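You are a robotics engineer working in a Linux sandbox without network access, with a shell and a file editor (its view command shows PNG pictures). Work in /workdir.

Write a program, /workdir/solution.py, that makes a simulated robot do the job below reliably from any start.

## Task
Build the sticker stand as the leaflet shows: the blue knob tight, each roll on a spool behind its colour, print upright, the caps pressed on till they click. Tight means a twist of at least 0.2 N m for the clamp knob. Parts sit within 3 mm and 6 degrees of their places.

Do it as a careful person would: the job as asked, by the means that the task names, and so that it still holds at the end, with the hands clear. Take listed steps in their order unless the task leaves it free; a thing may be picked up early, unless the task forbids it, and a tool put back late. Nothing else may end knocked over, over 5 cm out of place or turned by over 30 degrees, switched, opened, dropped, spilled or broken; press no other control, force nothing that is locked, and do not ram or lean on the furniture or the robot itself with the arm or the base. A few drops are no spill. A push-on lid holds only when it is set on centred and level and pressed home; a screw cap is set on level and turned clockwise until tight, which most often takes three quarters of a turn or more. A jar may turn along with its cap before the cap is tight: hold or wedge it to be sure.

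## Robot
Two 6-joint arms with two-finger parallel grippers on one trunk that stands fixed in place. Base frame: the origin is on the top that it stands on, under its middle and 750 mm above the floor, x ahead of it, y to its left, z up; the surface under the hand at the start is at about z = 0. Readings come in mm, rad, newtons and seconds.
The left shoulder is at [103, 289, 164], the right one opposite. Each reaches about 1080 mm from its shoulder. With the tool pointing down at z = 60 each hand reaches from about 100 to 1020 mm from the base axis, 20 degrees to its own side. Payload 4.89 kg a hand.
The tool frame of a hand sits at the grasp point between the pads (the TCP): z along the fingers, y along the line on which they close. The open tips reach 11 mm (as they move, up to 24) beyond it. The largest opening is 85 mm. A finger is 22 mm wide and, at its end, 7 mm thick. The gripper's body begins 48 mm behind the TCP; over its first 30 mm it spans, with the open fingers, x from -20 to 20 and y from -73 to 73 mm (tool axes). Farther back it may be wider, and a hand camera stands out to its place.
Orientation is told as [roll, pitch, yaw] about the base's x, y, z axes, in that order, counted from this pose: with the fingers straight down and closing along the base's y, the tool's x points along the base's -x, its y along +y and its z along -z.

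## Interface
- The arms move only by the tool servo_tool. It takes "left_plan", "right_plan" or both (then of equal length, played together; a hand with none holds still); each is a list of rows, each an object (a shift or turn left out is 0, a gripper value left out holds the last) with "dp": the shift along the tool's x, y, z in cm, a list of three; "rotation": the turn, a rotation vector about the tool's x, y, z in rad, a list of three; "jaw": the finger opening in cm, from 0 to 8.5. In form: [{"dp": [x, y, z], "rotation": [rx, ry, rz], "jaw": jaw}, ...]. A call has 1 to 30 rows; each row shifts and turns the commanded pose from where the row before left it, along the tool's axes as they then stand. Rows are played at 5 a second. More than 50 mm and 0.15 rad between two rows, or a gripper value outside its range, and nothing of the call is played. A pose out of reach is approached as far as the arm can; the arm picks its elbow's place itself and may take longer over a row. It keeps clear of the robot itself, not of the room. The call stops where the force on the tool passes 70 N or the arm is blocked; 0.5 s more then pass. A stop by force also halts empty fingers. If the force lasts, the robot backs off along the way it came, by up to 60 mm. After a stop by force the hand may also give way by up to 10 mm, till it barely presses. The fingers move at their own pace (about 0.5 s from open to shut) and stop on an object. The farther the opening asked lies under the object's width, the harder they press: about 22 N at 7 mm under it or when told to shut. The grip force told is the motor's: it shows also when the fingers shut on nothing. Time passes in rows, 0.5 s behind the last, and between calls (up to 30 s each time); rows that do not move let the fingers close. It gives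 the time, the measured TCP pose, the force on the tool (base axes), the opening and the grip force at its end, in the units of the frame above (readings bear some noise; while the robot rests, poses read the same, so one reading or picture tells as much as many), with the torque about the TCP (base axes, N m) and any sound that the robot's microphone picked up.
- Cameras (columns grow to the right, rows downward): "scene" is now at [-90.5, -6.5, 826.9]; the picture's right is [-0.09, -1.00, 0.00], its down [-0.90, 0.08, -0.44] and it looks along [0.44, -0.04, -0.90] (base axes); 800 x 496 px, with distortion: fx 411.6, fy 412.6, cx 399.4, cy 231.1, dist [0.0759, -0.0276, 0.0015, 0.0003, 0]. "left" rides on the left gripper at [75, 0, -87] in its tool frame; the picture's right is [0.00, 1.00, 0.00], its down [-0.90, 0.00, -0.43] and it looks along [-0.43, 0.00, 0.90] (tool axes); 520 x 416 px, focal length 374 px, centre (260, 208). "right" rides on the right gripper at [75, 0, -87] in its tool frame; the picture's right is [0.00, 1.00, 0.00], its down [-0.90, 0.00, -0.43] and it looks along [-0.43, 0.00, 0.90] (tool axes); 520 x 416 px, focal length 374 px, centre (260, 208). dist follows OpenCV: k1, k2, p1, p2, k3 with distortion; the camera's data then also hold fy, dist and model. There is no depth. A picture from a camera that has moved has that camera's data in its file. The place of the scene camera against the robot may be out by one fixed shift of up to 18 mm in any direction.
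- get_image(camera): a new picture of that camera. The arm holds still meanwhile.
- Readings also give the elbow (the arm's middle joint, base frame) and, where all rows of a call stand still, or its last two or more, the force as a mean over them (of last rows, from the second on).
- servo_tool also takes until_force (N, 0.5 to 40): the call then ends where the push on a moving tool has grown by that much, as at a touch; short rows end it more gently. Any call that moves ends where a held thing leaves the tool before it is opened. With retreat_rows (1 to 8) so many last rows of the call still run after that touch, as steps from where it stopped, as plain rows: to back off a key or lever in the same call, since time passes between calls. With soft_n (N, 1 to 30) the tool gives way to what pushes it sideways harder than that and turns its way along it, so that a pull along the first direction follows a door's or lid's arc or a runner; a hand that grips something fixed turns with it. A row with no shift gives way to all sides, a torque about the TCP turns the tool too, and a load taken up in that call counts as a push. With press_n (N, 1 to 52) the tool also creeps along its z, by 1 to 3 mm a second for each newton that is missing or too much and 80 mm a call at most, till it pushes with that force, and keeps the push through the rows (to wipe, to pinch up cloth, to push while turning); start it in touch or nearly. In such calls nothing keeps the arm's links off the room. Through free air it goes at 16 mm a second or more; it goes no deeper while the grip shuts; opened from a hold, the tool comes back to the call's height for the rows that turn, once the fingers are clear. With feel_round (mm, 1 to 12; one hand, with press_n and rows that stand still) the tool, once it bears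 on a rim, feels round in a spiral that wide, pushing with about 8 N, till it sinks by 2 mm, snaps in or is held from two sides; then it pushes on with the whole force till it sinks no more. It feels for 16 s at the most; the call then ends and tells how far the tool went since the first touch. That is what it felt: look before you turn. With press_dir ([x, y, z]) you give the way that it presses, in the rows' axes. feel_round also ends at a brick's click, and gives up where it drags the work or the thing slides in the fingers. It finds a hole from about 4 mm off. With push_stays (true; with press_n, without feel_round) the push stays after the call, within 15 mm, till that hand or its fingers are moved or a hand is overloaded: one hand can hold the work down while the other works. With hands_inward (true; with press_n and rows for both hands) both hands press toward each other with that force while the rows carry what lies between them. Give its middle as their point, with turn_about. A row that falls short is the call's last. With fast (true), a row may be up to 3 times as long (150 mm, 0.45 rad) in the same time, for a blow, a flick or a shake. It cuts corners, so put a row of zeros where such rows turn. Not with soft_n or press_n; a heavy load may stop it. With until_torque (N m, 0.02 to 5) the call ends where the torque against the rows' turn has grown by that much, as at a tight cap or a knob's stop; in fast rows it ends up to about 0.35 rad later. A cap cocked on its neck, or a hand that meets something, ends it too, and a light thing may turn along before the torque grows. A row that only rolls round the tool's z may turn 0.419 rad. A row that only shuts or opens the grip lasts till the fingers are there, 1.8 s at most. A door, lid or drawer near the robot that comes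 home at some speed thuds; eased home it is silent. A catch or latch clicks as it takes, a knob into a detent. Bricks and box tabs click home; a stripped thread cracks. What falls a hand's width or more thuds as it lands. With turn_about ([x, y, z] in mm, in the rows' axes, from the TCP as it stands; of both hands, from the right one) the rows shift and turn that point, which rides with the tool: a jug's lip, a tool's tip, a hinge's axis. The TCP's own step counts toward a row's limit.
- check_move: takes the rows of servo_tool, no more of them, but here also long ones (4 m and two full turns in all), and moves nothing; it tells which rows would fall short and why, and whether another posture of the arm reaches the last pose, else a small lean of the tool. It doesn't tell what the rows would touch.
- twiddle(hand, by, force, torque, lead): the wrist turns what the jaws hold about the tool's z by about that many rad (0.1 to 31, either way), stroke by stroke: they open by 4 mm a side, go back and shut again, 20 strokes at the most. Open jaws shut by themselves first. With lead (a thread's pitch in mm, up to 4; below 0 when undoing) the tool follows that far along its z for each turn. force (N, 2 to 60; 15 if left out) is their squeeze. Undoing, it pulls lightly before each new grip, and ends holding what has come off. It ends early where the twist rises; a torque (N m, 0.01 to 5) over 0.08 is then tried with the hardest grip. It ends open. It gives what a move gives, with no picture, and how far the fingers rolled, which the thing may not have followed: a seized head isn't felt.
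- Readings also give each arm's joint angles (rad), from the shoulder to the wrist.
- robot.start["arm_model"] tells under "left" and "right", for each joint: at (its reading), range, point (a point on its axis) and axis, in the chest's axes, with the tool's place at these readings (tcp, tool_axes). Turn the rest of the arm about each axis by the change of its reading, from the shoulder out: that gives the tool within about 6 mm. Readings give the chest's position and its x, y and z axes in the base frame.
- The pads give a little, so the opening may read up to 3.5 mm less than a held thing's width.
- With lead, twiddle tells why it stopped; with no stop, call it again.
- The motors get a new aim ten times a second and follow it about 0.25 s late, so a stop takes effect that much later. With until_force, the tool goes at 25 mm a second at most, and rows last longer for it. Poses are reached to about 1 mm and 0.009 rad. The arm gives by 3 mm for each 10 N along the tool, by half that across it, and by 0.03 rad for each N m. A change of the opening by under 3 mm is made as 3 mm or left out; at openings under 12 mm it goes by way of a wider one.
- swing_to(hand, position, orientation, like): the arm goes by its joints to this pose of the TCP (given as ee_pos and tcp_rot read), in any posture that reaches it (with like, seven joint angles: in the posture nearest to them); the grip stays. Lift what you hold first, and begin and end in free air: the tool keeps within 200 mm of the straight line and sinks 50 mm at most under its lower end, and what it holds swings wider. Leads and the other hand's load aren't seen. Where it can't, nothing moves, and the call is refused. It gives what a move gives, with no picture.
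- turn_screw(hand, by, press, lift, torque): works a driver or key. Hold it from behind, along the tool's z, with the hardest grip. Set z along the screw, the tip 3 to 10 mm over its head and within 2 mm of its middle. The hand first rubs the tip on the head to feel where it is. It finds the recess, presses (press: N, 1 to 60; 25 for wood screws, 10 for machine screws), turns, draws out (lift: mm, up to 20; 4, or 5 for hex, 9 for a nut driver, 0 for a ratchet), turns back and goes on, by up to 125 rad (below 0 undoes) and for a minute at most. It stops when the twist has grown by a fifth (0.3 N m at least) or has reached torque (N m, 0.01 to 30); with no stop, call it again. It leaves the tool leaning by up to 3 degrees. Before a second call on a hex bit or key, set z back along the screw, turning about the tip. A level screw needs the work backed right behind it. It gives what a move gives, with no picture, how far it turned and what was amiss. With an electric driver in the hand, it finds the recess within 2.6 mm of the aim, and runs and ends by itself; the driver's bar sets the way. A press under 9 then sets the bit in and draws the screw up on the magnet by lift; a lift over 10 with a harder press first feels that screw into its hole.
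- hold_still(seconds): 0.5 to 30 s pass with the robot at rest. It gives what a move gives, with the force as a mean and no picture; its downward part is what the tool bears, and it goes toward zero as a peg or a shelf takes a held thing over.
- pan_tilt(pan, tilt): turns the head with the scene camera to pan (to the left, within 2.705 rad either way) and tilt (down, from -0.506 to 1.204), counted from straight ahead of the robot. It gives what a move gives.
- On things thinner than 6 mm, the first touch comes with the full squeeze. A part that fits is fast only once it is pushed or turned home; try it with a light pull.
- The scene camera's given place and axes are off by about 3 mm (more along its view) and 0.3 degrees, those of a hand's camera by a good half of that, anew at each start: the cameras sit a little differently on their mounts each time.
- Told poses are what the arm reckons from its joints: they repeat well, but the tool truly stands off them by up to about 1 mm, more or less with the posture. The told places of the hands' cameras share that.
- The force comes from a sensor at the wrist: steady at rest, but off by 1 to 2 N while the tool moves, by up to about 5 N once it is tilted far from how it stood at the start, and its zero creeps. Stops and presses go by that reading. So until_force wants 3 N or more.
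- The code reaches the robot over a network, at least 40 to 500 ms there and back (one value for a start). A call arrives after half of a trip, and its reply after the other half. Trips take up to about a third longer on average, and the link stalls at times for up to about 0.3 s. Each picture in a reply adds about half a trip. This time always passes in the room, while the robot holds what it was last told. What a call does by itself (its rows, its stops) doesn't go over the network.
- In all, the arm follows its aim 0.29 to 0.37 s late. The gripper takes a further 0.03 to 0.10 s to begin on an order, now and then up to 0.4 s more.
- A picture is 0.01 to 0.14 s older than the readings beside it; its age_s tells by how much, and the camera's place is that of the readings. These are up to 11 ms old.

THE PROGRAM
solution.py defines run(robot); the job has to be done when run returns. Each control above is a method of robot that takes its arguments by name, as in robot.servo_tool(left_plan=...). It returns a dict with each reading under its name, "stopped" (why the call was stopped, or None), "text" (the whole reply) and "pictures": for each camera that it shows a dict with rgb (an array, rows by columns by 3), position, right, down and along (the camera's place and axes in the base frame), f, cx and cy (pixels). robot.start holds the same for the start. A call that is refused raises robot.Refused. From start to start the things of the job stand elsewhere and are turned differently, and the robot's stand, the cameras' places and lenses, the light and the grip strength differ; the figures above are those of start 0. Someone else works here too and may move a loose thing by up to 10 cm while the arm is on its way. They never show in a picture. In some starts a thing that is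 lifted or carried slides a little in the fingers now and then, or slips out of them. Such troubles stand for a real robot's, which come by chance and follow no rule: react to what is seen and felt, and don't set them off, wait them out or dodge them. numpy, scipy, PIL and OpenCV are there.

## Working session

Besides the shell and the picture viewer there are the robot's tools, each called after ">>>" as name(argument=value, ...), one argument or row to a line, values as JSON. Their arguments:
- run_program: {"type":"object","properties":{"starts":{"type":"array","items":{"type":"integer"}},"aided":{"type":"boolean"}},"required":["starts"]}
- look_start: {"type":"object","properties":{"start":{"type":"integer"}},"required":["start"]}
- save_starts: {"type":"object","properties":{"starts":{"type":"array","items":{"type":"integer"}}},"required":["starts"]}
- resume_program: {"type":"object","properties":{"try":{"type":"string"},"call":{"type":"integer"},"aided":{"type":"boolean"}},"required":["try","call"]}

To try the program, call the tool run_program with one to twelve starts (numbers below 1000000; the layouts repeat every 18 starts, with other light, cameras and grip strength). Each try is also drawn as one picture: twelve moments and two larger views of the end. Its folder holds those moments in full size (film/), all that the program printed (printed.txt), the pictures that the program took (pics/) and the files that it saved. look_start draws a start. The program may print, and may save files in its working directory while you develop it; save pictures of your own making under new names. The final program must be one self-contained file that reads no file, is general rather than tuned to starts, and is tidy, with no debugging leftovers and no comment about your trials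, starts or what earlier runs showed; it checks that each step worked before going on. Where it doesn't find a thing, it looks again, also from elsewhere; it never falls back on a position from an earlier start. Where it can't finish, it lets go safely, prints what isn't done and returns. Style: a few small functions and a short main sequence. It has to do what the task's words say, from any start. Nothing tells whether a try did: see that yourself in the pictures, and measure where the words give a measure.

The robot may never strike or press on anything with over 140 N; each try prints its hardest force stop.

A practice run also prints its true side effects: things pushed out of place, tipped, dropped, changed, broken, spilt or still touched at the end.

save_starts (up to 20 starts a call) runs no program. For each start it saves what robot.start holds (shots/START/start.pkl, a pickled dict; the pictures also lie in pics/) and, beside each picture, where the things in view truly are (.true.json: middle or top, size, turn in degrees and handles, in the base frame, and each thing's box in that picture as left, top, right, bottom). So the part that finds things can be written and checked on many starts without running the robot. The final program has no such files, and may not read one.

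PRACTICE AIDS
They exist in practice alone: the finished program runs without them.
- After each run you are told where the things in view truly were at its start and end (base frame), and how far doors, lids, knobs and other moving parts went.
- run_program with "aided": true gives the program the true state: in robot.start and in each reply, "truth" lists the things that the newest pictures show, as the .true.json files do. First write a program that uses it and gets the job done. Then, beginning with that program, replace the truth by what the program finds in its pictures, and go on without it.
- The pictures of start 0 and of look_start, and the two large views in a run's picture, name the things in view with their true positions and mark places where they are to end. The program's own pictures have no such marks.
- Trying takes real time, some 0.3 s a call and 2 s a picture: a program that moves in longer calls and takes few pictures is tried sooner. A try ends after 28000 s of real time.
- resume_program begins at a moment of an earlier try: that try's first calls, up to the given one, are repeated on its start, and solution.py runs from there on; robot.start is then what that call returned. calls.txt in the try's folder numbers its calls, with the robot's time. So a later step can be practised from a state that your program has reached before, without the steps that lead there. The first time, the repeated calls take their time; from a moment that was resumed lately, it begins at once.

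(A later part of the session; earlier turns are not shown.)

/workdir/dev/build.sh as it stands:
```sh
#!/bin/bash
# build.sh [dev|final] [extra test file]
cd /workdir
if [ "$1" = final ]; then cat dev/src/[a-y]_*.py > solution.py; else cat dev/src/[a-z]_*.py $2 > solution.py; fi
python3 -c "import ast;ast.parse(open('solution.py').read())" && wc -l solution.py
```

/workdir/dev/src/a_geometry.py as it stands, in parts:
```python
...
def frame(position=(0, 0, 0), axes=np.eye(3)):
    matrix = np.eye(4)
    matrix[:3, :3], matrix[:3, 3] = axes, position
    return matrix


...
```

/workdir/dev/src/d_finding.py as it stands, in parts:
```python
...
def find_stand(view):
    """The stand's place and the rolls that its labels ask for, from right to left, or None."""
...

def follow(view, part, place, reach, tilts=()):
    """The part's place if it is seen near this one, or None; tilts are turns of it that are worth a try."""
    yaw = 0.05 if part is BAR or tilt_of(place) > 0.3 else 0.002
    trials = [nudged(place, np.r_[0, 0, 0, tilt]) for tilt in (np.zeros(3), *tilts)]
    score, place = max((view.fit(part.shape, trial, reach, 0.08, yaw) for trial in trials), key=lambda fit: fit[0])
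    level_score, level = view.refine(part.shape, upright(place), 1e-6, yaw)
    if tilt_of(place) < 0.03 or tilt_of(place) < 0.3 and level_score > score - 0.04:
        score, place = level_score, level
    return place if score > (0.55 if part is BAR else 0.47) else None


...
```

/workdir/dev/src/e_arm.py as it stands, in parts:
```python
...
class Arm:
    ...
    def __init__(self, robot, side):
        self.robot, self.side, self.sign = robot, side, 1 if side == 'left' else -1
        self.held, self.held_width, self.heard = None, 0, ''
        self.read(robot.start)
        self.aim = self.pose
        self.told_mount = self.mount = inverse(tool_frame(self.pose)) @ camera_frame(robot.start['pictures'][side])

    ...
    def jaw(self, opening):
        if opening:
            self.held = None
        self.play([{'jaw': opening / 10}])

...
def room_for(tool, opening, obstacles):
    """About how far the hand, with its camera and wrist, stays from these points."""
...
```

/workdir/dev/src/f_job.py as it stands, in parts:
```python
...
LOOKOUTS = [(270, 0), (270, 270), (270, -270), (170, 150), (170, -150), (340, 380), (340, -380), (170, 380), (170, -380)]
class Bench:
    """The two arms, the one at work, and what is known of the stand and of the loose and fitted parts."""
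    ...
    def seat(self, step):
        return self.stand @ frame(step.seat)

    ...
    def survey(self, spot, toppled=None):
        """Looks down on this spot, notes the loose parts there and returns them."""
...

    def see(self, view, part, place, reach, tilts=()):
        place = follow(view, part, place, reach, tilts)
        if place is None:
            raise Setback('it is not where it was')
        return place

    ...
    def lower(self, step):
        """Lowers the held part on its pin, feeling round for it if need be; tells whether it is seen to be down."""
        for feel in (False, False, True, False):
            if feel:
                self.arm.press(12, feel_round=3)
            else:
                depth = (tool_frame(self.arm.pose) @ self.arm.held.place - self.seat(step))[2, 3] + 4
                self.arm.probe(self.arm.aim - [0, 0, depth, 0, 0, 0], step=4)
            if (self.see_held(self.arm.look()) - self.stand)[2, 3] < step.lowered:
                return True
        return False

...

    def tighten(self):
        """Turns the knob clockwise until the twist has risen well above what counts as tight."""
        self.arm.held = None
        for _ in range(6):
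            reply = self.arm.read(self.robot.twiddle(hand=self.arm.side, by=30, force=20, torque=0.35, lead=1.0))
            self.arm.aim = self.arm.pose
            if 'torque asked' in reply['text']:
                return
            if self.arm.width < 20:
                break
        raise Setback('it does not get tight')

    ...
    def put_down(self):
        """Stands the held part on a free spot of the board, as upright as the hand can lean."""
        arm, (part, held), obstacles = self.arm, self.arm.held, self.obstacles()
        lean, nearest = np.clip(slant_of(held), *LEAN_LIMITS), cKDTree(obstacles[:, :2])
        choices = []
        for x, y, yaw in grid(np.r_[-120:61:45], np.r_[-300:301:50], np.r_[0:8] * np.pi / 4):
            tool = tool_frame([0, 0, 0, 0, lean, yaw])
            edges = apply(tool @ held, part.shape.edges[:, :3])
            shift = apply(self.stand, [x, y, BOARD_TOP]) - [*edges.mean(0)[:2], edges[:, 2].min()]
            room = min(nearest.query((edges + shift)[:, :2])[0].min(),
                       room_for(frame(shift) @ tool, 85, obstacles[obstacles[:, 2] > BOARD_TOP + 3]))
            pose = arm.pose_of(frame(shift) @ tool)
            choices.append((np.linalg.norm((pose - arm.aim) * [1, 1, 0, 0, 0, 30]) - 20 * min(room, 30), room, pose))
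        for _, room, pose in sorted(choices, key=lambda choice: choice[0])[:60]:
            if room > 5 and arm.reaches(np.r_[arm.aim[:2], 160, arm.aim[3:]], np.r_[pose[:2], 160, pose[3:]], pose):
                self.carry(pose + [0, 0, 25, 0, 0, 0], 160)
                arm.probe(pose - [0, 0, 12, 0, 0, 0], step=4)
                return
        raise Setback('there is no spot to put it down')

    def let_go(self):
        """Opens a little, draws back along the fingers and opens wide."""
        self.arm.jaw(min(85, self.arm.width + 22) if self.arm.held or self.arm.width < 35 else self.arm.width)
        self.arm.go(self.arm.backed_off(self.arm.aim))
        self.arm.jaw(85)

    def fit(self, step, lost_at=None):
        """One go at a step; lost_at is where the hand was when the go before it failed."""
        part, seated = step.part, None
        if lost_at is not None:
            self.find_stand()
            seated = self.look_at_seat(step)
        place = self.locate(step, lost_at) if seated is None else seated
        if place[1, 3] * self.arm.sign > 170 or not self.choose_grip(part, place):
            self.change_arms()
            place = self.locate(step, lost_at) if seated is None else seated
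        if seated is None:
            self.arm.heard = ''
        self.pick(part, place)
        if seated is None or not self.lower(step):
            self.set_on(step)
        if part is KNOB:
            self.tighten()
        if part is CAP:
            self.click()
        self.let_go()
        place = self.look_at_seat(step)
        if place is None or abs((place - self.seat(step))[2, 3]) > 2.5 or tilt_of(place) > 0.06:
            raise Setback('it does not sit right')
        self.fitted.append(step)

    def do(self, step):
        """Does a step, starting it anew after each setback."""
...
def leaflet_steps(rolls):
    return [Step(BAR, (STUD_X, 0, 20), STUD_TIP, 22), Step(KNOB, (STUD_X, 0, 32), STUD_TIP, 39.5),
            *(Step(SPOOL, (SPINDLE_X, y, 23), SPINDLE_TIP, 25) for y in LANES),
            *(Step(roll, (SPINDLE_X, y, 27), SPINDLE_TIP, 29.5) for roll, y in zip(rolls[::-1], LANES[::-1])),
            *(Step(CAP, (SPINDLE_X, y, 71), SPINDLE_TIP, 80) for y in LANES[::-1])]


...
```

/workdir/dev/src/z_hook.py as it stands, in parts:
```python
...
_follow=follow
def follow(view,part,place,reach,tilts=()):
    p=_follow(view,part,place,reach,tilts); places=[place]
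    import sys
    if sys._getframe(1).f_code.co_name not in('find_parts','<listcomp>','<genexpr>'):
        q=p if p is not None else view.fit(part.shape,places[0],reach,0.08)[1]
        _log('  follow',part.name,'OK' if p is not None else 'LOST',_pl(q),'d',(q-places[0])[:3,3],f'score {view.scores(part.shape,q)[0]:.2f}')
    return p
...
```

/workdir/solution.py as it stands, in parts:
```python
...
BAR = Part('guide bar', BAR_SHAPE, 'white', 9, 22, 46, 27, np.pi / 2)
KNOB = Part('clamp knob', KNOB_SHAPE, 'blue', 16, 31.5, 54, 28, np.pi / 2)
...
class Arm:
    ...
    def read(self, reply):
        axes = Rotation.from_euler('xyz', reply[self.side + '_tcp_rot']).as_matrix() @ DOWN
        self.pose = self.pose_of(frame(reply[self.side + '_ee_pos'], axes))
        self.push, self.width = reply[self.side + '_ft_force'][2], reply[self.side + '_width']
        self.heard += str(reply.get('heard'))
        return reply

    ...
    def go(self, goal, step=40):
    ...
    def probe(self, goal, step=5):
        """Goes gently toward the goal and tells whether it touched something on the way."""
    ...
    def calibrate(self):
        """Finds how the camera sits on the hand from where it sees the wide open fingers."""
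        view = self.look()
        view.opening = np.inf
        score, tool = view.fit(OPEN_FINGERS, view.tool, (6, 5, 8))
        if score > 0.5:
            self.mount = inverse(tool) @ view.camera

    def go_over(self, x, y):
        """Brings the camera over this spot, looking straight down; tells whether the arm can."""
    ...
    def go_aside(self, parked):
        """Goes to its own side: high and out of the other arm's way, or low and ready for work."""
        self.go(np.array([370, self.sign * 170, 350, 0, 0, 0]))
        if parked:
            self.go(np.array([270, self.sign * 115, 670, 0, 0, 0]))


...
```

View /workdir/runs/018_start41/film.png

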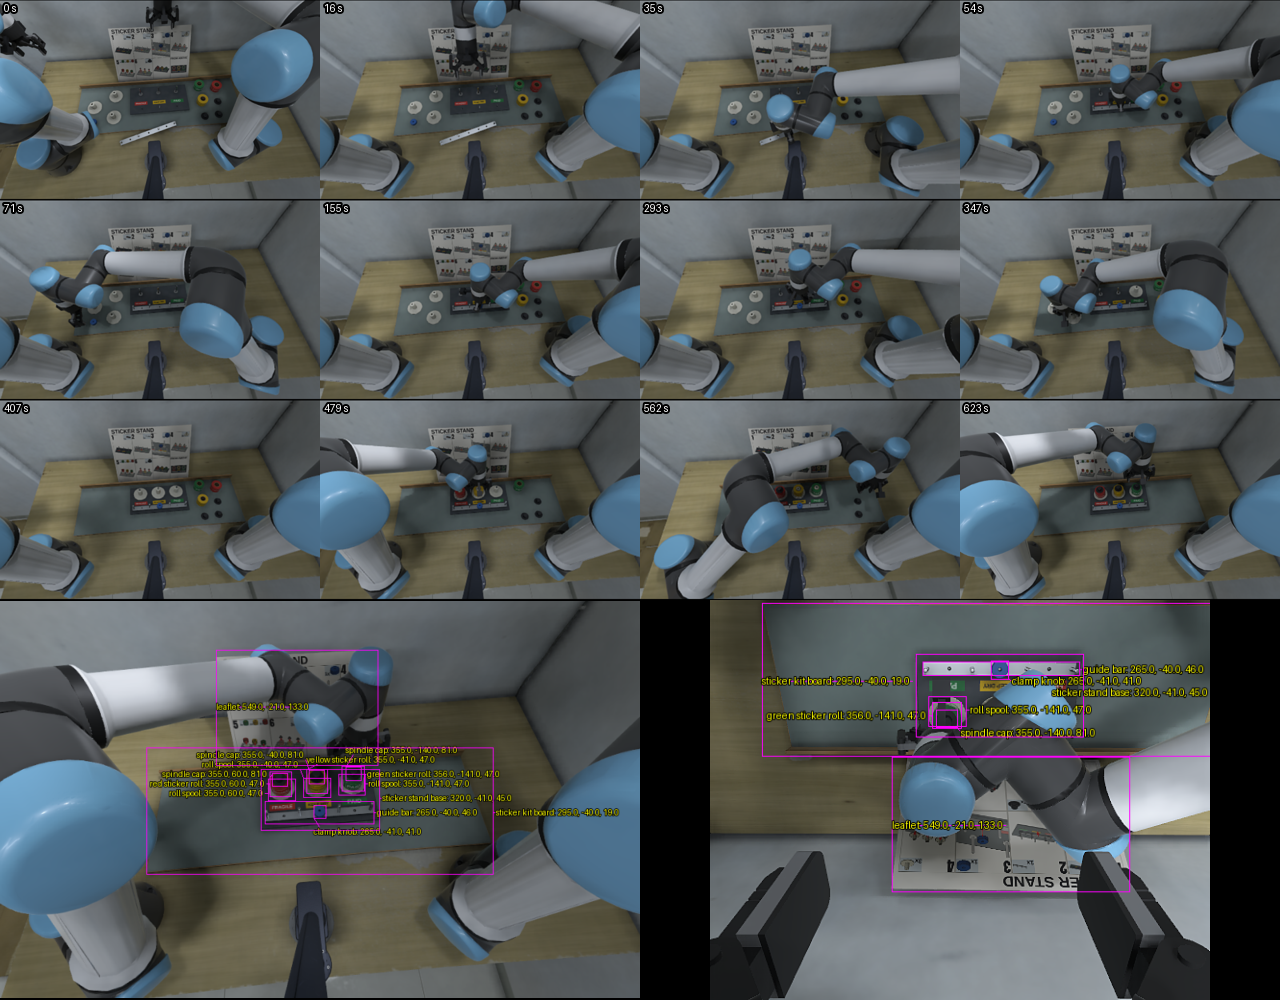

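```bash
cd /workdir; grep -E "follow|stand \[|probe|press|twiddle|FIT|mount" runs/018_start41/log.txt | sed -E 's/ +/ /g; s/stopped in row.*//' | cut -c1-150 | head -75
```

```text
 mount [2.67 0.15 1.6 ]
 follow guide bar OK [136.06 24.7 7.97] tilt 7.0 yaw 14.7 d [ 0.38 -1.77 0.57] score 0.76
[43.6] r probe [132.77 24.96 34.77 -0.12 0.04 1.82] ('step', 10) = False -> [132.6 24.7 35. -0.11 0.04 1.83] f [-0.2, 0.0, 0.6] w 46.1 
 follow guide bar OK [136.22 25.26 6.28] tilt 7.4 yaw 14.6 d [ 0.17 0.57 -1.7 ] score 0.82
 stand [319.77 -40.37 0.59] tilt 0.0 yaw -0.1 score 0.69
 follow guide bar OK [263.9 -39.87 48.97] tilt 0.0 yaw -0.1 d [0.16 0.78 0.02] score 0.80
[54.4] r probe [265.01 -41.97 45.67 0.01 0. 1.57] ('step', 4) = True -> [264.7 -41.7 49.4 0.01 0. 1.57] f [0.0, 0.1, -2.2] w 22.0 
 follow guide bar OK [264.44 -40.74 20.66] tilt 0.0 yaw -0.1 d [-0.03 0.19 0.34] score 0.73
 stand [320.03 -40.62 0.83] tilt 0.0 yaw -0.1 score 0.92
 follow guide bar OK [264.52 -41.5 21.44] tilt 0.0 yaw -0.1 d [-0.51 -0.93 -3.39] score 0.70
== FIT guide bar (-55, 0, 20) None
 follow clamp knob OK [214.72 304.1 6.99] tilt 0.0 yaw -0.0 d [ 0.59 -0.04 4.73] score 0.81
[77.4] r probe [214.72 304.1 34.99 0. -0. 1.57] ('step', 10) = False -> [215.1 304.6 35.2 0. -0. 1.57] f [0.4, 0.3, 0.2] w 54.4 
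 follow clamp knob OK [214.88 304.05 8.02] tilt 0.0 yaw -0.0 d [ 0.16 -0.06 1.04] score 0.59
 stand [319.87 -40.49 0.57] tilt 0.0 yaw -0.0 score 0.88
 follow clamp knob OK [265.16 -40.56 49.74] tilt 0.0 yaw -0.1 d [0.03 0.68 0.43] score 0.55
[88.8] r probe [265.05 -40.62 55.41 0. 0. 1.57] ('step', 4) = True -> [265.1 -40.7 63.6 0. 0. 1.57] f [0.9, 2.5, -3.9] w 31.0 
 follow clamp knob OK [265.17 -40.68 39.12] tilt 0.0 yaw -0.0 d [0.05 1.22 1.51] score 0.59
[155.3] r twiddle = None -> [265.5 -39.3 60.6 -0.01 0.01 -1.93] f [0.0, 0.0, 0.5] w 47.2 fingers rolled: 19.199 | strokes: 7
[217.5] r twiddle = None -> [265. -40.1 56.8 0. 0.01 -1.93] f [0.1, 0.0, 0.3] w 46.8 fingers rolled: 15.708 | strokes: 6
[277.4] r twiddle = None -> [264.7 -40.1 56. 0. -0.01 -0.13] f [-0.3, 0.1, -0.4] w 46.4 fingers rolled: 10.769 | strokes: 6
[290.7] r twiddle = None -> [264.5 -40.1 56.1 0. -0.01 -0.59] f [-0.1, -0.2, -0.4] w 47.2 fingers rolled: 0.349 | strokes: 2 | stopped: the twist at t
 stand [319.54 -41.11 0.75] tilt 0.0 yaw 0.1 score 0.92
 follow clamp knob OK [264.53 -42.06 35.07] tilt 0.0 yaw 0.1 d [-0.01 -0.88 -1.69] score 0.81
== FIT clamp knob (-55, 0, 32) None
 follow spool OK [360.55 200.41 7.58] tilt 0.0 yaw -0.0 d [0.91 0.24 2.52] score 0.77
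[313.5] r probe [360.55 200.41 49.58 0. -0. -0. ] ('step', 10) = False -> [360.6 201. 49.7 -0. 0. 0. ] f [-0.4, 0.2, 0.3] w 50.0 
 follow spool OK [360.45 200.07 8.11] tilt 0.0 yaw -0.0 d [-0.1 -0.34 0.53] score 0.73
 stand [320.1 -40.3 0.49] tilt 0.0 yaw 0.1 score 0.85
 follow spool OK [ 353.89 -141.37 89.25] tilt 0.0 yaw 0.0 d [-0.57 0.02 0.55] score 0.70
[327.2] r probe [ 355.79 -140.12 60.83 -0. 0. 0. ] ('step', 4) = True -> [ 356. -140.3 64.6 -0. 0. 0. ] f [-0.5, 0.0, 1.0] w 24.1 
 follow spool OK [ 355.55 -140.45 23.36] tilt 0.0 yaw 0.1 d [0.08 0.01 0.22] score 0.61
 stand [320.13 -39.91 0.58] tilt 0.0 yaw 0.1 score 0.84
 follow spool OK [ 355.48 -140.22 23.44] tilt 0.0 yaw 0.1 d [ 0.2 -0.36 -4.13] score 0.63
== FIT spool (35, -100, 23) None
 follow spool OK [235.28 205.27 7.58] tilt 0.0 yaw -0.0 d [ 1.05 -0.05 2.03] score 0.71
[346.6] r probe [235.28 205.27 49.58 0. -0. -0. ] ('step', 10) = False -> [235.2 205.5 49.9 -0. 0. 0. ] f [-0.2, -0.3, 0.4] w 50.0 
 follow spool OK [235.52 205.09 8.1 ] tilt 0.0 yaw 0.0 d [ 0.24 -0.17 0.52] score 0.70
 stand [319.74 -40.02 0.8 ] tilt 0.0 yaw 0.1 score 0.89
 follow spool OK [354.58 -39.39 90.04] tilt 0.0 yaw 0.0 d [-0.62 -0.06 0.61] score 0.64
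[359.7] r probe [354.97 -39.73 61.03 0. 0. 0.01] ('step', 4) = True -> [355.2 -39.2 64.7 0. 0. 0. ] f [0.1, 0.0, 0.7] w 24.1 
 follow spool OK [355.28 -39.51 23.13] tilt 0.0 yaw 0.0 d [0.17 0.02 0.07] score 0.54
 stand [319.81 -40.11 0.65] tilt 0.0 yaw 0.1 score 0.86
 follow spool OK [354.77 -39.55 23.59] tilt 0.0 yaw 0.1 d [-0.04 0.51 -4.05] score 0.67
== FIT spool (35, 0, 23) None
 follow spool OK [300.45 310.33 7.48] tilt 0.0 yaw 0.0 d [1.26 0.15 1.74] score 0.78
[379.1] r probe [300.45 310.33 49.48 0. -0. 0. ] ('step', 10) = False -> [299.6 310.4 49.6 0. 0. -0. ] f [-0.4, -0.1, 0.5] w 50.0 
 follow spool OK [300.27 310.23 8.29] tilt 0.0 yaw 0.0 d [-0.17 -0.1 0.82] score 0.75
 stand [319.48 -39.84 1.17] tilt 0.0 yaw 0.1 score 0.95
 follow spool OK [354.55 59.46 89.33] tilt 0.0 yaw 0.1 d [-0.3 -0.04 0.09] score 0.65
[392.0] r probe [354.06 60.34 61.26 0. 0. 0. ] ('step', 4) = True -> [354.1 60.6 64.8 0. 0. 0. ] f [-0.4, -0.4, 1.0] w 24.1 
 follow spool OK [354.76 60.53 23.55] tilt 0.0 yaw 0.1 d [ 0.15 -0.04 0.18] score 0.54
 stand [319.57 -39.7 0.41] tilt 0.0 yaw 0.1 score 0.95
 follow spool OK [354.54 60.76 23.14] tilt 0.0 yaw 0.1 d [ 0.12 0.4 -4.27] score 0.66
== FIT spool (35, 100, 23) None
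 mount [ 0.37 3.1 -3.66]
 follow red roll OK [ 366.01 -369.4 6.84] tilt 0.0 yaw 0.0 d [-0.02 -1.21 0.98] score 0.90
[427.7] l probe [ 366.01 -369.4 40.84 0. -0. 0. ] ('step', 10) = False -> [ 365.7 -369.1 40.6 0. 0. 0. ] f [1.1, -0.4, 0.5] w 82.4 
 follow red roll OK [ 365.99 -369.52 6.71] tilt 0.0 yaw 0.0 d [-0.02 -0.12 -0.13] score 0.90
 stand [320.45 -39.74 -0.02] tilt 0.0 yaw 0.2 score 0.97
 follow red roll OK [354.84 60.73 88.57] tilt 0.0 yaw -0.0 d [-0.48 0.12 0.08] score 0.84
[442.7] l probe [355.36 60.54 57.73 -0. 0. 0. ] ('step', 4) = True -> [355.6 60.7 60.9 -0. 0. 0. ] f [0.4, -0.4, 0.7] w 56.2 
 follow red roll OK [355.79 60.36 26.49] tilt 0.0 yaw -0.0 d [-0.09 -0.07 0.16] score 0.74
 stand [320.43 -39.65 -0.66] tilt 0.0 yaw 0.2 score 0.96
 follow red roll OK [355.32 60.44 27.42] tilt 0.0 yaw 0.2 d [ 0.28 -0.05 -2.92] score 0.84
== FIT red roll (35, 100, 27) None
 follow yellow roll OK [ 285.95 -274.58 6.96] tilt 0.0 yaw -0.0 d [-0.05 -0.04 -0.82] score 0.93
[463.8] l probe [ 285.95 -274.58 40.96 0. -0. -0. ] ('step', 10) = False -> [ 286.5 -274.6 40.4 -0. -0. -0.01] f [0.4, -0.2, 0.1] w 82.1 
 follow yellow roll OK [ 285.91 -274.73 6.62] tilt 0.0 yaw -0.0 d [-0.04 -0.15 -0.34] score 0.91
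 stand [320.34 -39.81 -0.76] tilt 0.0 yaw 0.2 score 0.90
 follow yellow roll OK [355.86 -39.74 88.28] tilt 0.0 yaw 0.0 d [-0.15 0.07 -0.03] score 0.85
[477.0] l probe [356.17 -39.59 56.21 -0. -0. 0. ] ('step', 4) = True -> [356.3 -40.5 60.4 -0. -0. 0. ] f [1.0, -0.7, 0.3] w 56.2 
 follow yellow roll OK [355.93 -40.62 26.35] tilt 0.0 yaw 0.5 d [-0.32 -0.03 0.42] score 0.74
 stand [320.34 -39.75 -1.1 ] tilt 0.0 yaw 0.2 score 0.90
 follow yellow roll OK [355.27 -40.56 27.07] tilt 0.0 yaw 0.2 d [-0.07 -0.94 -2.83] score 0.84
```

```bash
cd /workdir && dev/build.sh final && cp solution.py dev/baseline1.py && cd dev/src && python3 - <<'E'
s=open('f_job.py').read()
s=s.replace("self.arm.probe(self.arm.aim - [0, 0, depth, 0, 0, 0], step=4)","self.arm.probe(self.arm.aim - [0, 0, depth, 0, 0, 0], step=max(2, depth / 15))")
s=s.replace('''    def tighten(self):
        """Turns the knob clockwise until the twist has risen well above what counts as tight."""
        self.arm.held = None
        for _ in range(6):
            reply = self.arm.read(self.robot.twiddle(hand=self.arm.side, by=30, force=20, torque=0.35, lead=1.0))
            self.arm.aim = self.arm.pose
            if 'torque asked' in reply['text']:
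                return
            if self.arm.width < 20:
                break
''','''    def tighten(self, step):
        """Turns the knob clockwise until the twist has risen well above what counts as tight."""
        arm, lowest = self.arm, self.seat(step)[2, 3] + KNOB.grip
        arm.held = None
        for _ in range(7):
            reply = arm.read(self.robot.twiddle(hand=arm.side, by=30, force=20, torque=0.35, lead=1.0))
            arm.aim = arm.pose
            if 'torque asked' in reply['text']:
                return
            if arm.width < 20:
                break
            arm.go(np.r_[arm.aim[:2], max(arm.aim[2], lowest), 0, 0, arm.aim[5]])
''').replace("self.tighten()","self.tighten(step)").replace("[2, 3]) > 2.5 or","[2, 3]) > 4 or")
s=s.replace('''    def see(self, view, part, place, reach, tilts=()):
        place = follow(view, part, place, reach, tilts)''','''    def see(self, view, part, place, reach, tilts=()):
        place = follow(view, part, place, reach, tilts, least=0.38)''')
open('f_job.py','w').write(s)
s=open('d_finding.py').read()
s=s.replace("def follow(view, part, place, reach, tilts=()):","def follow(view, part, place, reach, tilts=(), least=0.47):").replace("score > (0.55 if part is BAR else 0.47)","score > least + (0.08 if part is BAR else 0)")
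open('d_finding.py','w').write(s)
s=open('z_hook.py').read()
s=s.replace("def follow(view,part,place,reach,tilts=()):\n    p=_follow(view,part,place,reach,tilts)","def follow(view,part,place,reach,*a,**k):\n    p=_follow(view,part,place,reach,*a,**k)")
s+='''def _bench(robot,done,side):
    b=Bench(robot)
    if b.arm.side!=side: b.arm,b.idle_arm=b.idle_arm,b.arm
    b.let_go()
    if b.idle_arm.pose[2]<600: b.idle_arm.go_aside(True)
    b.arm.go_over(270,0); b.arm.calibrate(); b.find_stand()
    steps=leaflet_steps(b.rolls); b.fitted=steps[:done]
    for spot in LOOKOUTS[:3]: b.survey(spot)
    return b,steps
'''
open('z_hook.py','w').write(s)
E
cat > /tmp/t.py <<'E'
def _test(robot):
    b,steps=_bench(robot,1,'right')
    b.do(steps[1])
E
../build.sh dev /tmp/t.py; sed -n 113,118p ../../runs/015_start41/calls.txt
```

```text
858 solution.py
936 solution.py
113 205.8 s twiddle
114 207.2 s servo_tool
115 208.4 s servo_tool
116 209.6 s servo_tool
117 209.8 s check_move
118 212.6 s servo_tool
```

>>> resume_program(
  try="015_start41",
  call=116,
)

```text
start 41: the program crashed; ended at 210 s after 3 calls; force stops 0; side effects: none; picture: runs/019_start41/film.png
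truly, at the start (base frame, mm): roll spool middle [360.0, 200.0, 32.0], turned -90.0 degrees; red sticker roll middle [365.0, -370.0, 28.0], turned -90.0 degrees; roll spool middle [235.0, 205.0, 32.0], turned -90.0 degrees; yellow sticker roll middle [285.0, -275.0, 28.0], turned -90.0 degrees; roll spool middle [300.0, 310.0, 32.0], turned -90.0 degrees; green sticker roll middle [380.0, -275.0, 28.0], turned -90.0 degrees; guide bar middle [133.0, 26.0, 32.0], turned 105.0 degrees; spindle cap middle [200.0, -275.0, 19.0], turned -90.0 degrees; spindle cap middle [205.0, -350.0, 19.0], turned -90.0 degrees; spindle cap middle [280.0, -365.0, 19.0], turned -90.0 degrees; clamp knob middle [215.0, 304.0, 17.0], turned -96.0 degrees; leaflet middle [549.0, -21.0, 133.0], turned -91.0 degrees; sticker stand base middle [320.0, -40.0, 45.0], turned -90.0 degrees; sticker kit board middle [295.0, -40.0, 19.0], turned -90.0 degrees
truly, at the end (base frame, mm): roll spool middle [360.0, 200.0, 32.0], turned -90.0 degrees; red sticker roll middle [365.0, -370.0, 28.0], turned -90.0 degrees; roll spool middle [235.0, 205.0, 32.0], turned -90.0 degrees; yellow sticker roll middle [285.0, -275.0, 28.0], turned -90.0 degrees; roll spool middle [300.0, 310.0, 32.0], turned -90.0 degrees; green sticker roll middle [380.0, -275.0, 28.0], turned -90.0 degrees; guide bar middle [265.0, -41.0, 46.0], turned 90.0 degrees; spindle cap middle [200.0, -275.0, 19.0], turned -90.0 degrees; spindle cap middle [205.0, -350.0, 19.0], turned -90.0 degrees; spindle cap middle [280.0, -365.0, 19.0], turned -90.0 degrees; clamp knob middle [301.0, 63.0, 36.0], turned -26.0 degrees; sticker stand base middle [320.0, -40.0, 45.0], turned -90.0 degrees; sticker kit board middle [295.0, -40.0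, 19.0], turned -90.0 degrees; leaflet middle [549.0, -21.0, 133.0], turned -91.0 degrees
Traceback (most recent call last):
  File "solution.py", line 923, in run
    try: (globals().get('_test') or _run)(robot)
         ~~~~~~~~~~~~~~~~~~~~~~~~~~~~~~~~^^^^^^^
  File "solution.py", line 935, in _test
    b,steps=_bench(robot,1,'right')
            ~~~~~~^^^^^^^^^^^^^^^^^
  File "solution.py", line 928, in _bench
    b.let_go()
    ~~~~~~~~^^
  File "solution.py", line 790, in let_go
    self.arm.jaw(min(85, self.arm.width + 22) if self.arm.held or self.arm.width < 35 else self.arm.width)
    ~~~~~~~~~~~~^^^^^^^^^^^^^^^^^^^^^^^^^^^^^^^^^^^^^^^^^^^^^^^^^^^^^^^^^^^^^^^^^^^^^^^^^^^^^^^^^^^^^^^^^^
  File "solution.py", line 879, in g
    try: out=f(*a,**k); return out
             ~^^^^^^^^
  File "solution.py", line 473, in jaw
    self.play([{'jaw': opening / 10}])
    ~~~~~~~~~^^^^^^^^^^^^^^^^^^^^^^^^^
  File "solution.py", line 434, in play
    reply = self.read(self.robot.servo_tool(**{self.side + '_plan': plan[first:first + 30]}, **options))
                      ~~~~~~~~~~~~~~~~~~~~~^^^^^^^^^^^^^^^^^^^^^^^^^^^^^^^^^^^^^^^^^^^^^^^^^^^^^^^^^^^^
Refused: 8.53 is not a number from 0 to 8.5
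```

```bash
cd /workdir/dev/src && python3 - <<'E'
s=open('f_job.py').read()
s=s.replace('''        """Opens a little, draws back along the fingers and opens wide."""
        self.arm.jaw(min(85, self.arm.width + 22) if self.arm.held or self.arm.width < 35 else self.arm.width)
''','''        """Opens as far as the fingers were when they came, draws back along them and opens wide."""
        self.arm.jaw(self.arm.opening)
''').replace("room_for(frame(shift) @ tool, 85,","room_for(frame(shift) @ tool, arm.opening,")
open('f_job.py','w').write(s)
s=open('e_arm.py').read()
s=s.replace("self.held, self.held_width, self.heard = None, 0, ''","self.held, self.held_width, self.opening, self.heard = None, 0, 85, ''")
s=s.replace('''        if opening:
            self.held = None
''','''        if opening:
            self.held, self.opening = None, opening
''')
open('e_arm.py','w').write(s)
E
../build.sh dev /tmp/t.py
```

```text
936 solution.py
```

>>> resume_program(
  try="015_start41",
  call=116,
)

```text
start 41: the program crashed; ended at 517 s after 207 calls; force stops 0; side effects: none; picture: runs/020_start41/film.png
truly, at the start (base frame, mm): roll spool middle [360.0, 200.0, 32.0], turned -90.0 degrees; red sticker roll middle [365.0, -370.0, 28.0], turned -90.0 degrees; roll spool middle [235.0, 205.0, 32.0], turned -90.0 degrees; yellow sticker roll middle [285.0, -275.0, 28.0], turned -90.0 degrees; roll spool middle [300.0, 310.0, 32.0], turned -90.0 degrees; green sticker roll middle [380.0, -275.0, 28.0], turned -90.0 degrees; guide bar middle [133.0, 26.0, 32.0], turned 105.0 degrees; spindle cap middle [200.0, -275.0, 19.0], turned -90.0 degrees; spindle cap middle [205.0, -350.0, 19.0], turned -90.0 degrees; spindle cap middle [280.0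, -365.0, 19.0], turned -90.0 degrees; clamp knob middle [215.0, 304.0, 17.0], turned -96.0 degrees; leaflet middle [549.0, -21.0, 133.0], turned -91.0 degrees; sticker stand base middle [320.0, -40.0, 45.0], turned -90.0 degrees; sticker kit board middle [295.0, -40.0, 19.0], turned -90.0 degrees
truly, at the end (base frame, mm): roll spool middle [360.0, 200.0, 32.0], turned -90.0 degrees; red sticker roll middle [365.0, -370.0, 28.0], turned -90.0 degrees; roll spool middle [235.0, 205.0, 32.0], turned -90.0 degrees; yellow sticker roll middle [285.0, -275.0, 28.0], turned -90.0 degrees; roll spool middle [300.0, 310.0, 32.0], turned -90.0 degrees; green sticker roll middle [380.0, -275.0, 28.0], turned -90.0 degrees; guide bar middle [265.0, -41.0, 46.0], turned 90.0 degrees; spindle cap middle [200.0, -275.0, 19.0], turned -90.0 degrees; spindle cap middle [205.0, -350.0, 19.0], turned -90.0 degrees; spindle cap middle [280.0, -365.0, 19.0], turned -90.0 degrees; clamp knob middle [301.0, 63.0, 36.0], turned -26.0 degrees; leaflet middle [549.0, -21.0, 133.0], turned -91.0 degrees; sticker stand base middle [320.0, -40.0, 45.0], turned -90.0 degrees; sticker kit board middle [295.0, -40.0, 19.0], turned -90.0 degrees
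clamp knob: it is not to be seen
clamp knob: there is no way to grip it
clamp knob: there is no way to grip it
clamp knob: there is no way to grip it
clamp knob: there is no way to grip it
clamp knob: there is no way to grip it
clamp knob: there is no way to grip it
clamp knob: there is no way to grip it
Traceback (most recent call last):
  File "solution.py", line 923, in run
    try: (globals().get('_test') or _run)(robot)
         ~~~~~~~~~~~~~~~~~~~~~~~~~~~~~~~~^^^^^^^
  File "solution.py", line 936, in _test
    b.do(steps[1])
    ~~~~^^^^^^^^^^
  File "solution.py", line 828, in do
    raise Setback(f'the {step.part.name} could not be fitted')
<run_path>.Setback: the clamp knob could not be fitted
```

```bash
cd /workdir && cat > dev/lg.sh <<'E'
#!/bin/bash
# lg.sh run [from-pattern] [n]
f=$(ls -d /workdir/runs/$1*)/log.txt
sed -E 's/ +/ /g; s/\[ /[/g; s/ \]/]/g; s/ = None//; s/stopped in row ([0-9]+) \(\w+ hand\): (.{0,40}).*/STOP \2/; s/_lk //' $f | sed -n "/${2:-.}/,\$p" | grep -v -E "${4:-^$}" | cut -c1-190 | head -${3:-50}
E
chmod +x dev/lg.sh; dev/lg.sh 020 PRINT 50 " go \[| jaw |^look"
```

```text
PRINT clamp knob: it is not to be seen
 stand [320.16 -40.1 0.43] tilt 0.0 yaw 0.0 score 0.75
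 follow clamp knob LOST [264.73 -44.24 28.54] tilt 4.3 yaw 0.0 d [-0.43 -4.1 -7.89] score 0.11
 survey [200. -330.] yello[285 -276 9] cap[205 -350 11] red r[365 -370 9] cap[200 -276 12] green[378 -276 12] cap[280 -365 8] spool[301 309 6] spool[235 204 7] spool[360 198 4]
 survey [270 0] spool[235 207 5] yello[285 -276 9] cap[205 -350 11] red r[365 -370 9] cap[200 -276 12] green[378 -276 12] cap[280 -365 8] spool[301 309 6] spool[360 198 4]
 survey [270 270] spool[300 311 5] spool[360 200 5] spool[234 205 5] clamp[298 51 28]t89 yello[285 -276 9] cap[205 -350 11] red r[365 -370 9] cap[200 -276 12] green[378 -276 12] cap[280 -365
 mount [0.47 2.88 -3.75]
 survey [200. -330.] yello[286 -275 7] red r[365 -369 7] cap[206 -349 8] cap[201 -275 10] green[379 -275 8] cap[281 -365 4] spool[300 311 5] spool[360 200 5] spool[234 205 5] clamp[298 51 28
 survey [297.74 50.85] spool[235 207 3] spool[300 312 7] clamp[307 76 30]t91 yello[286 -275 7] red r[365 -369 7] cap[206 -349 8] cap[201 -275 10] green[379 -275 8] cap[281 -365 4] spool[360 
== FIT clamp knob (-55, 0, 32) RAISED
PRINT clamp knob: there is no way to grip it
 stand [319.63 -37.91 -0.85] tilt 0.0 yaw 0.1 score 0.76
 follow clamp knob LOST [264.38 -39.34 23.46] tilt 0.6 yaw 0.1 d [-0.25 -1.33 -11.68] score 0.18
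 survey [327.8 50.8] spool[234 208 3] spool[360 202 3] spool[300 312 6] clamp[307 76 33]t89 yello[286 -275 7] red r[365 -369 7] cap[206 -349 8] cap[201 -275 10] green[379 -275 8] cap[281 -36
 mount [2.49 0.51 1.81]
 survey [327.8 50.8] spool[234 207 4] spool[360 202 5] spool[300 312 6] clamp[296 55 33]t91 yello[286 -275 7] red r[365 -369 7] cap[206 -349 8] cap[201 -275 10] green[379 -275 8] cap[281 -36
== FIT clamp knob (-55, 0, 32) RAISED
PRINT clamp knob: there is no way to grip it
 stand [320.08 -40. 0.71] tilt 0.0 yaw 0.0 score 0.75
 follow clamp knob LOST [265.59 -42.87 26.37] tilt 4.2 yaw 0.1 d [0.51 -2.83 -10.34] score 0.12
 survey [340. 51.] spool[234 207 5] spool[360 201 5] spool[300 312 6] clamp[306 75 32]t88 yello[286 -275 7] red r[365 -369 7] cap[206 -349 8] cap[201 -275 10] green[379 -275 8] cap[281 -365 
 mount [0.49 2.94 -3.77]
 survey [340. 51.] spool[234 207 3] spool[360 202 3] spool[300 312 6] clamp[307 76 33]t89 yello[286 -275 7] red r[365 -369 7] cap[206 -349 8] cap[201 -275 10] green[379 -275 8] cap[281 -365 
== FIT clamp knob (-55, 0, 32) RAISED
PRINT clamp knob: there is no way to grip it
 stand [319.7 -37.95 -0.78] tilt 0.0 yaw 0.1 score 0.76
 follow clamp knob LOST [265.21 -39.32 26.16] tilt 4.2 yaw 0.0 d [0.51 -1.28 -9.05] score 0.23
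 survey [340. 51.1] spool[234 207 4] spool[360 202 3] spool[300 312 6] clamp[293 58 31]t90 yello[286 -275 7] red r[365 -369 7] cap[206 -349 8] cap[201 -275 10] green[379 -275 8] cap[281 -365
 mount [2.48 0.51 1.82]
 survey [340. 51.1] spool[234 207 6] spool[360 202 5] spool[300 312 7] clamp[306 75 34]t88 yello[286 -275 7] red r[365 -369 7] cap[206 -349 8] cap[201 -275 10] green[379 -275 8] cap[281 -365
== FIT clamp knob (-55, 0, 32) RAISED
PRINT clamp knob: there is no way to grip it
 stand [320.18 -40.4 0.44] tilt 0.0 yaw 0.0 score 0.75
 follow clamp knob LOST [267.36 -40.92 47.] tilt 1.9 yaw 0.0 d [2.18 -0.5 10.56] score 0.13
 survey [340. 50.4] spool[234 206 6] spool[360 201 5] spool[300 312 6] clamp[296 55 30]t90 yello[286 -275 7] red r[365 -369 7] cap[206 -349 8] cap[201 -275 10] green[379 -275 8] cap[281 -365
 mount [0.51 2.98 -3.78]
 survey [340. 50.4] spool[234 207 3] spool[360 202 3] spool[300 312 6] clamp[296 56 30]t90 yello[286 -275 7] red r[365 -369 7] cap[206 -349 8] cap[201 -275 10] green[379 -275 8] cap[281 -365
== FIT clamp knob (-55, 0, 32) RAISED
PRINT clamp knob: there is no way to grip it
 stand [319.5 -38.26 -0.57] tilt 0.0 yaw 0.1 score 0.76
 follow clamp knob LOST [266.21 -38.7 24.23] tilt 6.4 yaw -0.0 d [1.71 -0.36 -11.2] score 0.20
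 survey [340. 51.2] spool[234 207 4] spool[360 202 2] spool[300 312 6] clamp[307 76 35]t89 yello[286 -275 7] red r[365 -369 7] cap[206 -349 8] cap[201 -275 10] green[379 -275 8] cap[281 -365
 mount [2.48 0.53 1.82]
 survey [340. 51.2] spool[234 207 5] spool[360 202 5] spool[300 312 6] clamp[306 75 33]t88 yello[286 -275 7] red r[365 -369 7] cap[206 -349 8] cap[201 -275 10] green[379 -275 8] cap[281 -365
== FIT clamp knob (-55, 0, 32) RAISED
PRINT clamp knob: there is no way to grip it
 stand [320.05 -40.03 0.65] tilt 0.0 yaw 0.1 score 0.75
 follow clamp knob LOST [269.12 -39.05 45.21] tilt 5.7 yaw -0.0 d [4.07 1.03 8.56] score 0.16
 survey [340. 51.] spool[235 206 6] spool[361 202 4] spool[300 312 6] clamp[307 75 35]t90 yello[286 -275 7] red r[365 -369 7] cap[206 -349 8] cap[201 -275 10] green[379 -275 8] cap[281 -365 
 mount [0.55 2.97 -3.76]
```

```bash
cd /workdir; ls; ls dev dev/src runs; cat dev/build.sh; wc -l dev/src/*
```

```text
dev
pics
runs
shots
show_truth.py
solution.py
start0
dev:
aided2.py
arm2.py
baseline1.py
build.sh
cache.pkl
cache.py
cal0.py
fix0.npy
geo.py
lg.py
lg.sh
mont.py
old
ot.py
see.py
show.py
src
t10.py
t2.py
t3.py
t4.py
t5.py
t6.py
t7.py
t8.py
t9.py
tst.py

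dev/src:
a_geometry.py
b_things.py
c_seeing.py
d_finding.py
e_arm.py
f_job.py
z_hook.py

runs:
002_start0
003_start0
004_start0
005_start0
006_start0
007_start0
008_start0
009_start0
010_start1
010_start12
010_start14
010_start2
010_start4
010_start5
012_start1
012_start12
013_start20
013_start21
013_start22
013_start23
013_start24
013_start25
013_start26
013_start27
014_start0
015_start28
015_start41
016_start41
017_start41
018_start28
018_start41
019_start41
020_start41
#!/bin/bash
# build.sh [dev|final] [extra test file]
cd /workdir
if [ "$1" = final ]; then cat dev/src/[a-y]_*.py > solution.py; else cat dev/src/[a-z]_*.py $2 > solution.py; fi
python3 -c "import ast;ast.parse(open('solution.py').read())" && wc -l solution.py
   79 dev/src/a_geometry.py
   97 dev/src/b_things.py
  108 dev/src/c_seeing.py
  103 dev/src/d_finding.py
  168 dev/src/e_arm.py
  305 dev/src/f_job.py
   73 dev/src/z_hook.py
  933 total
```

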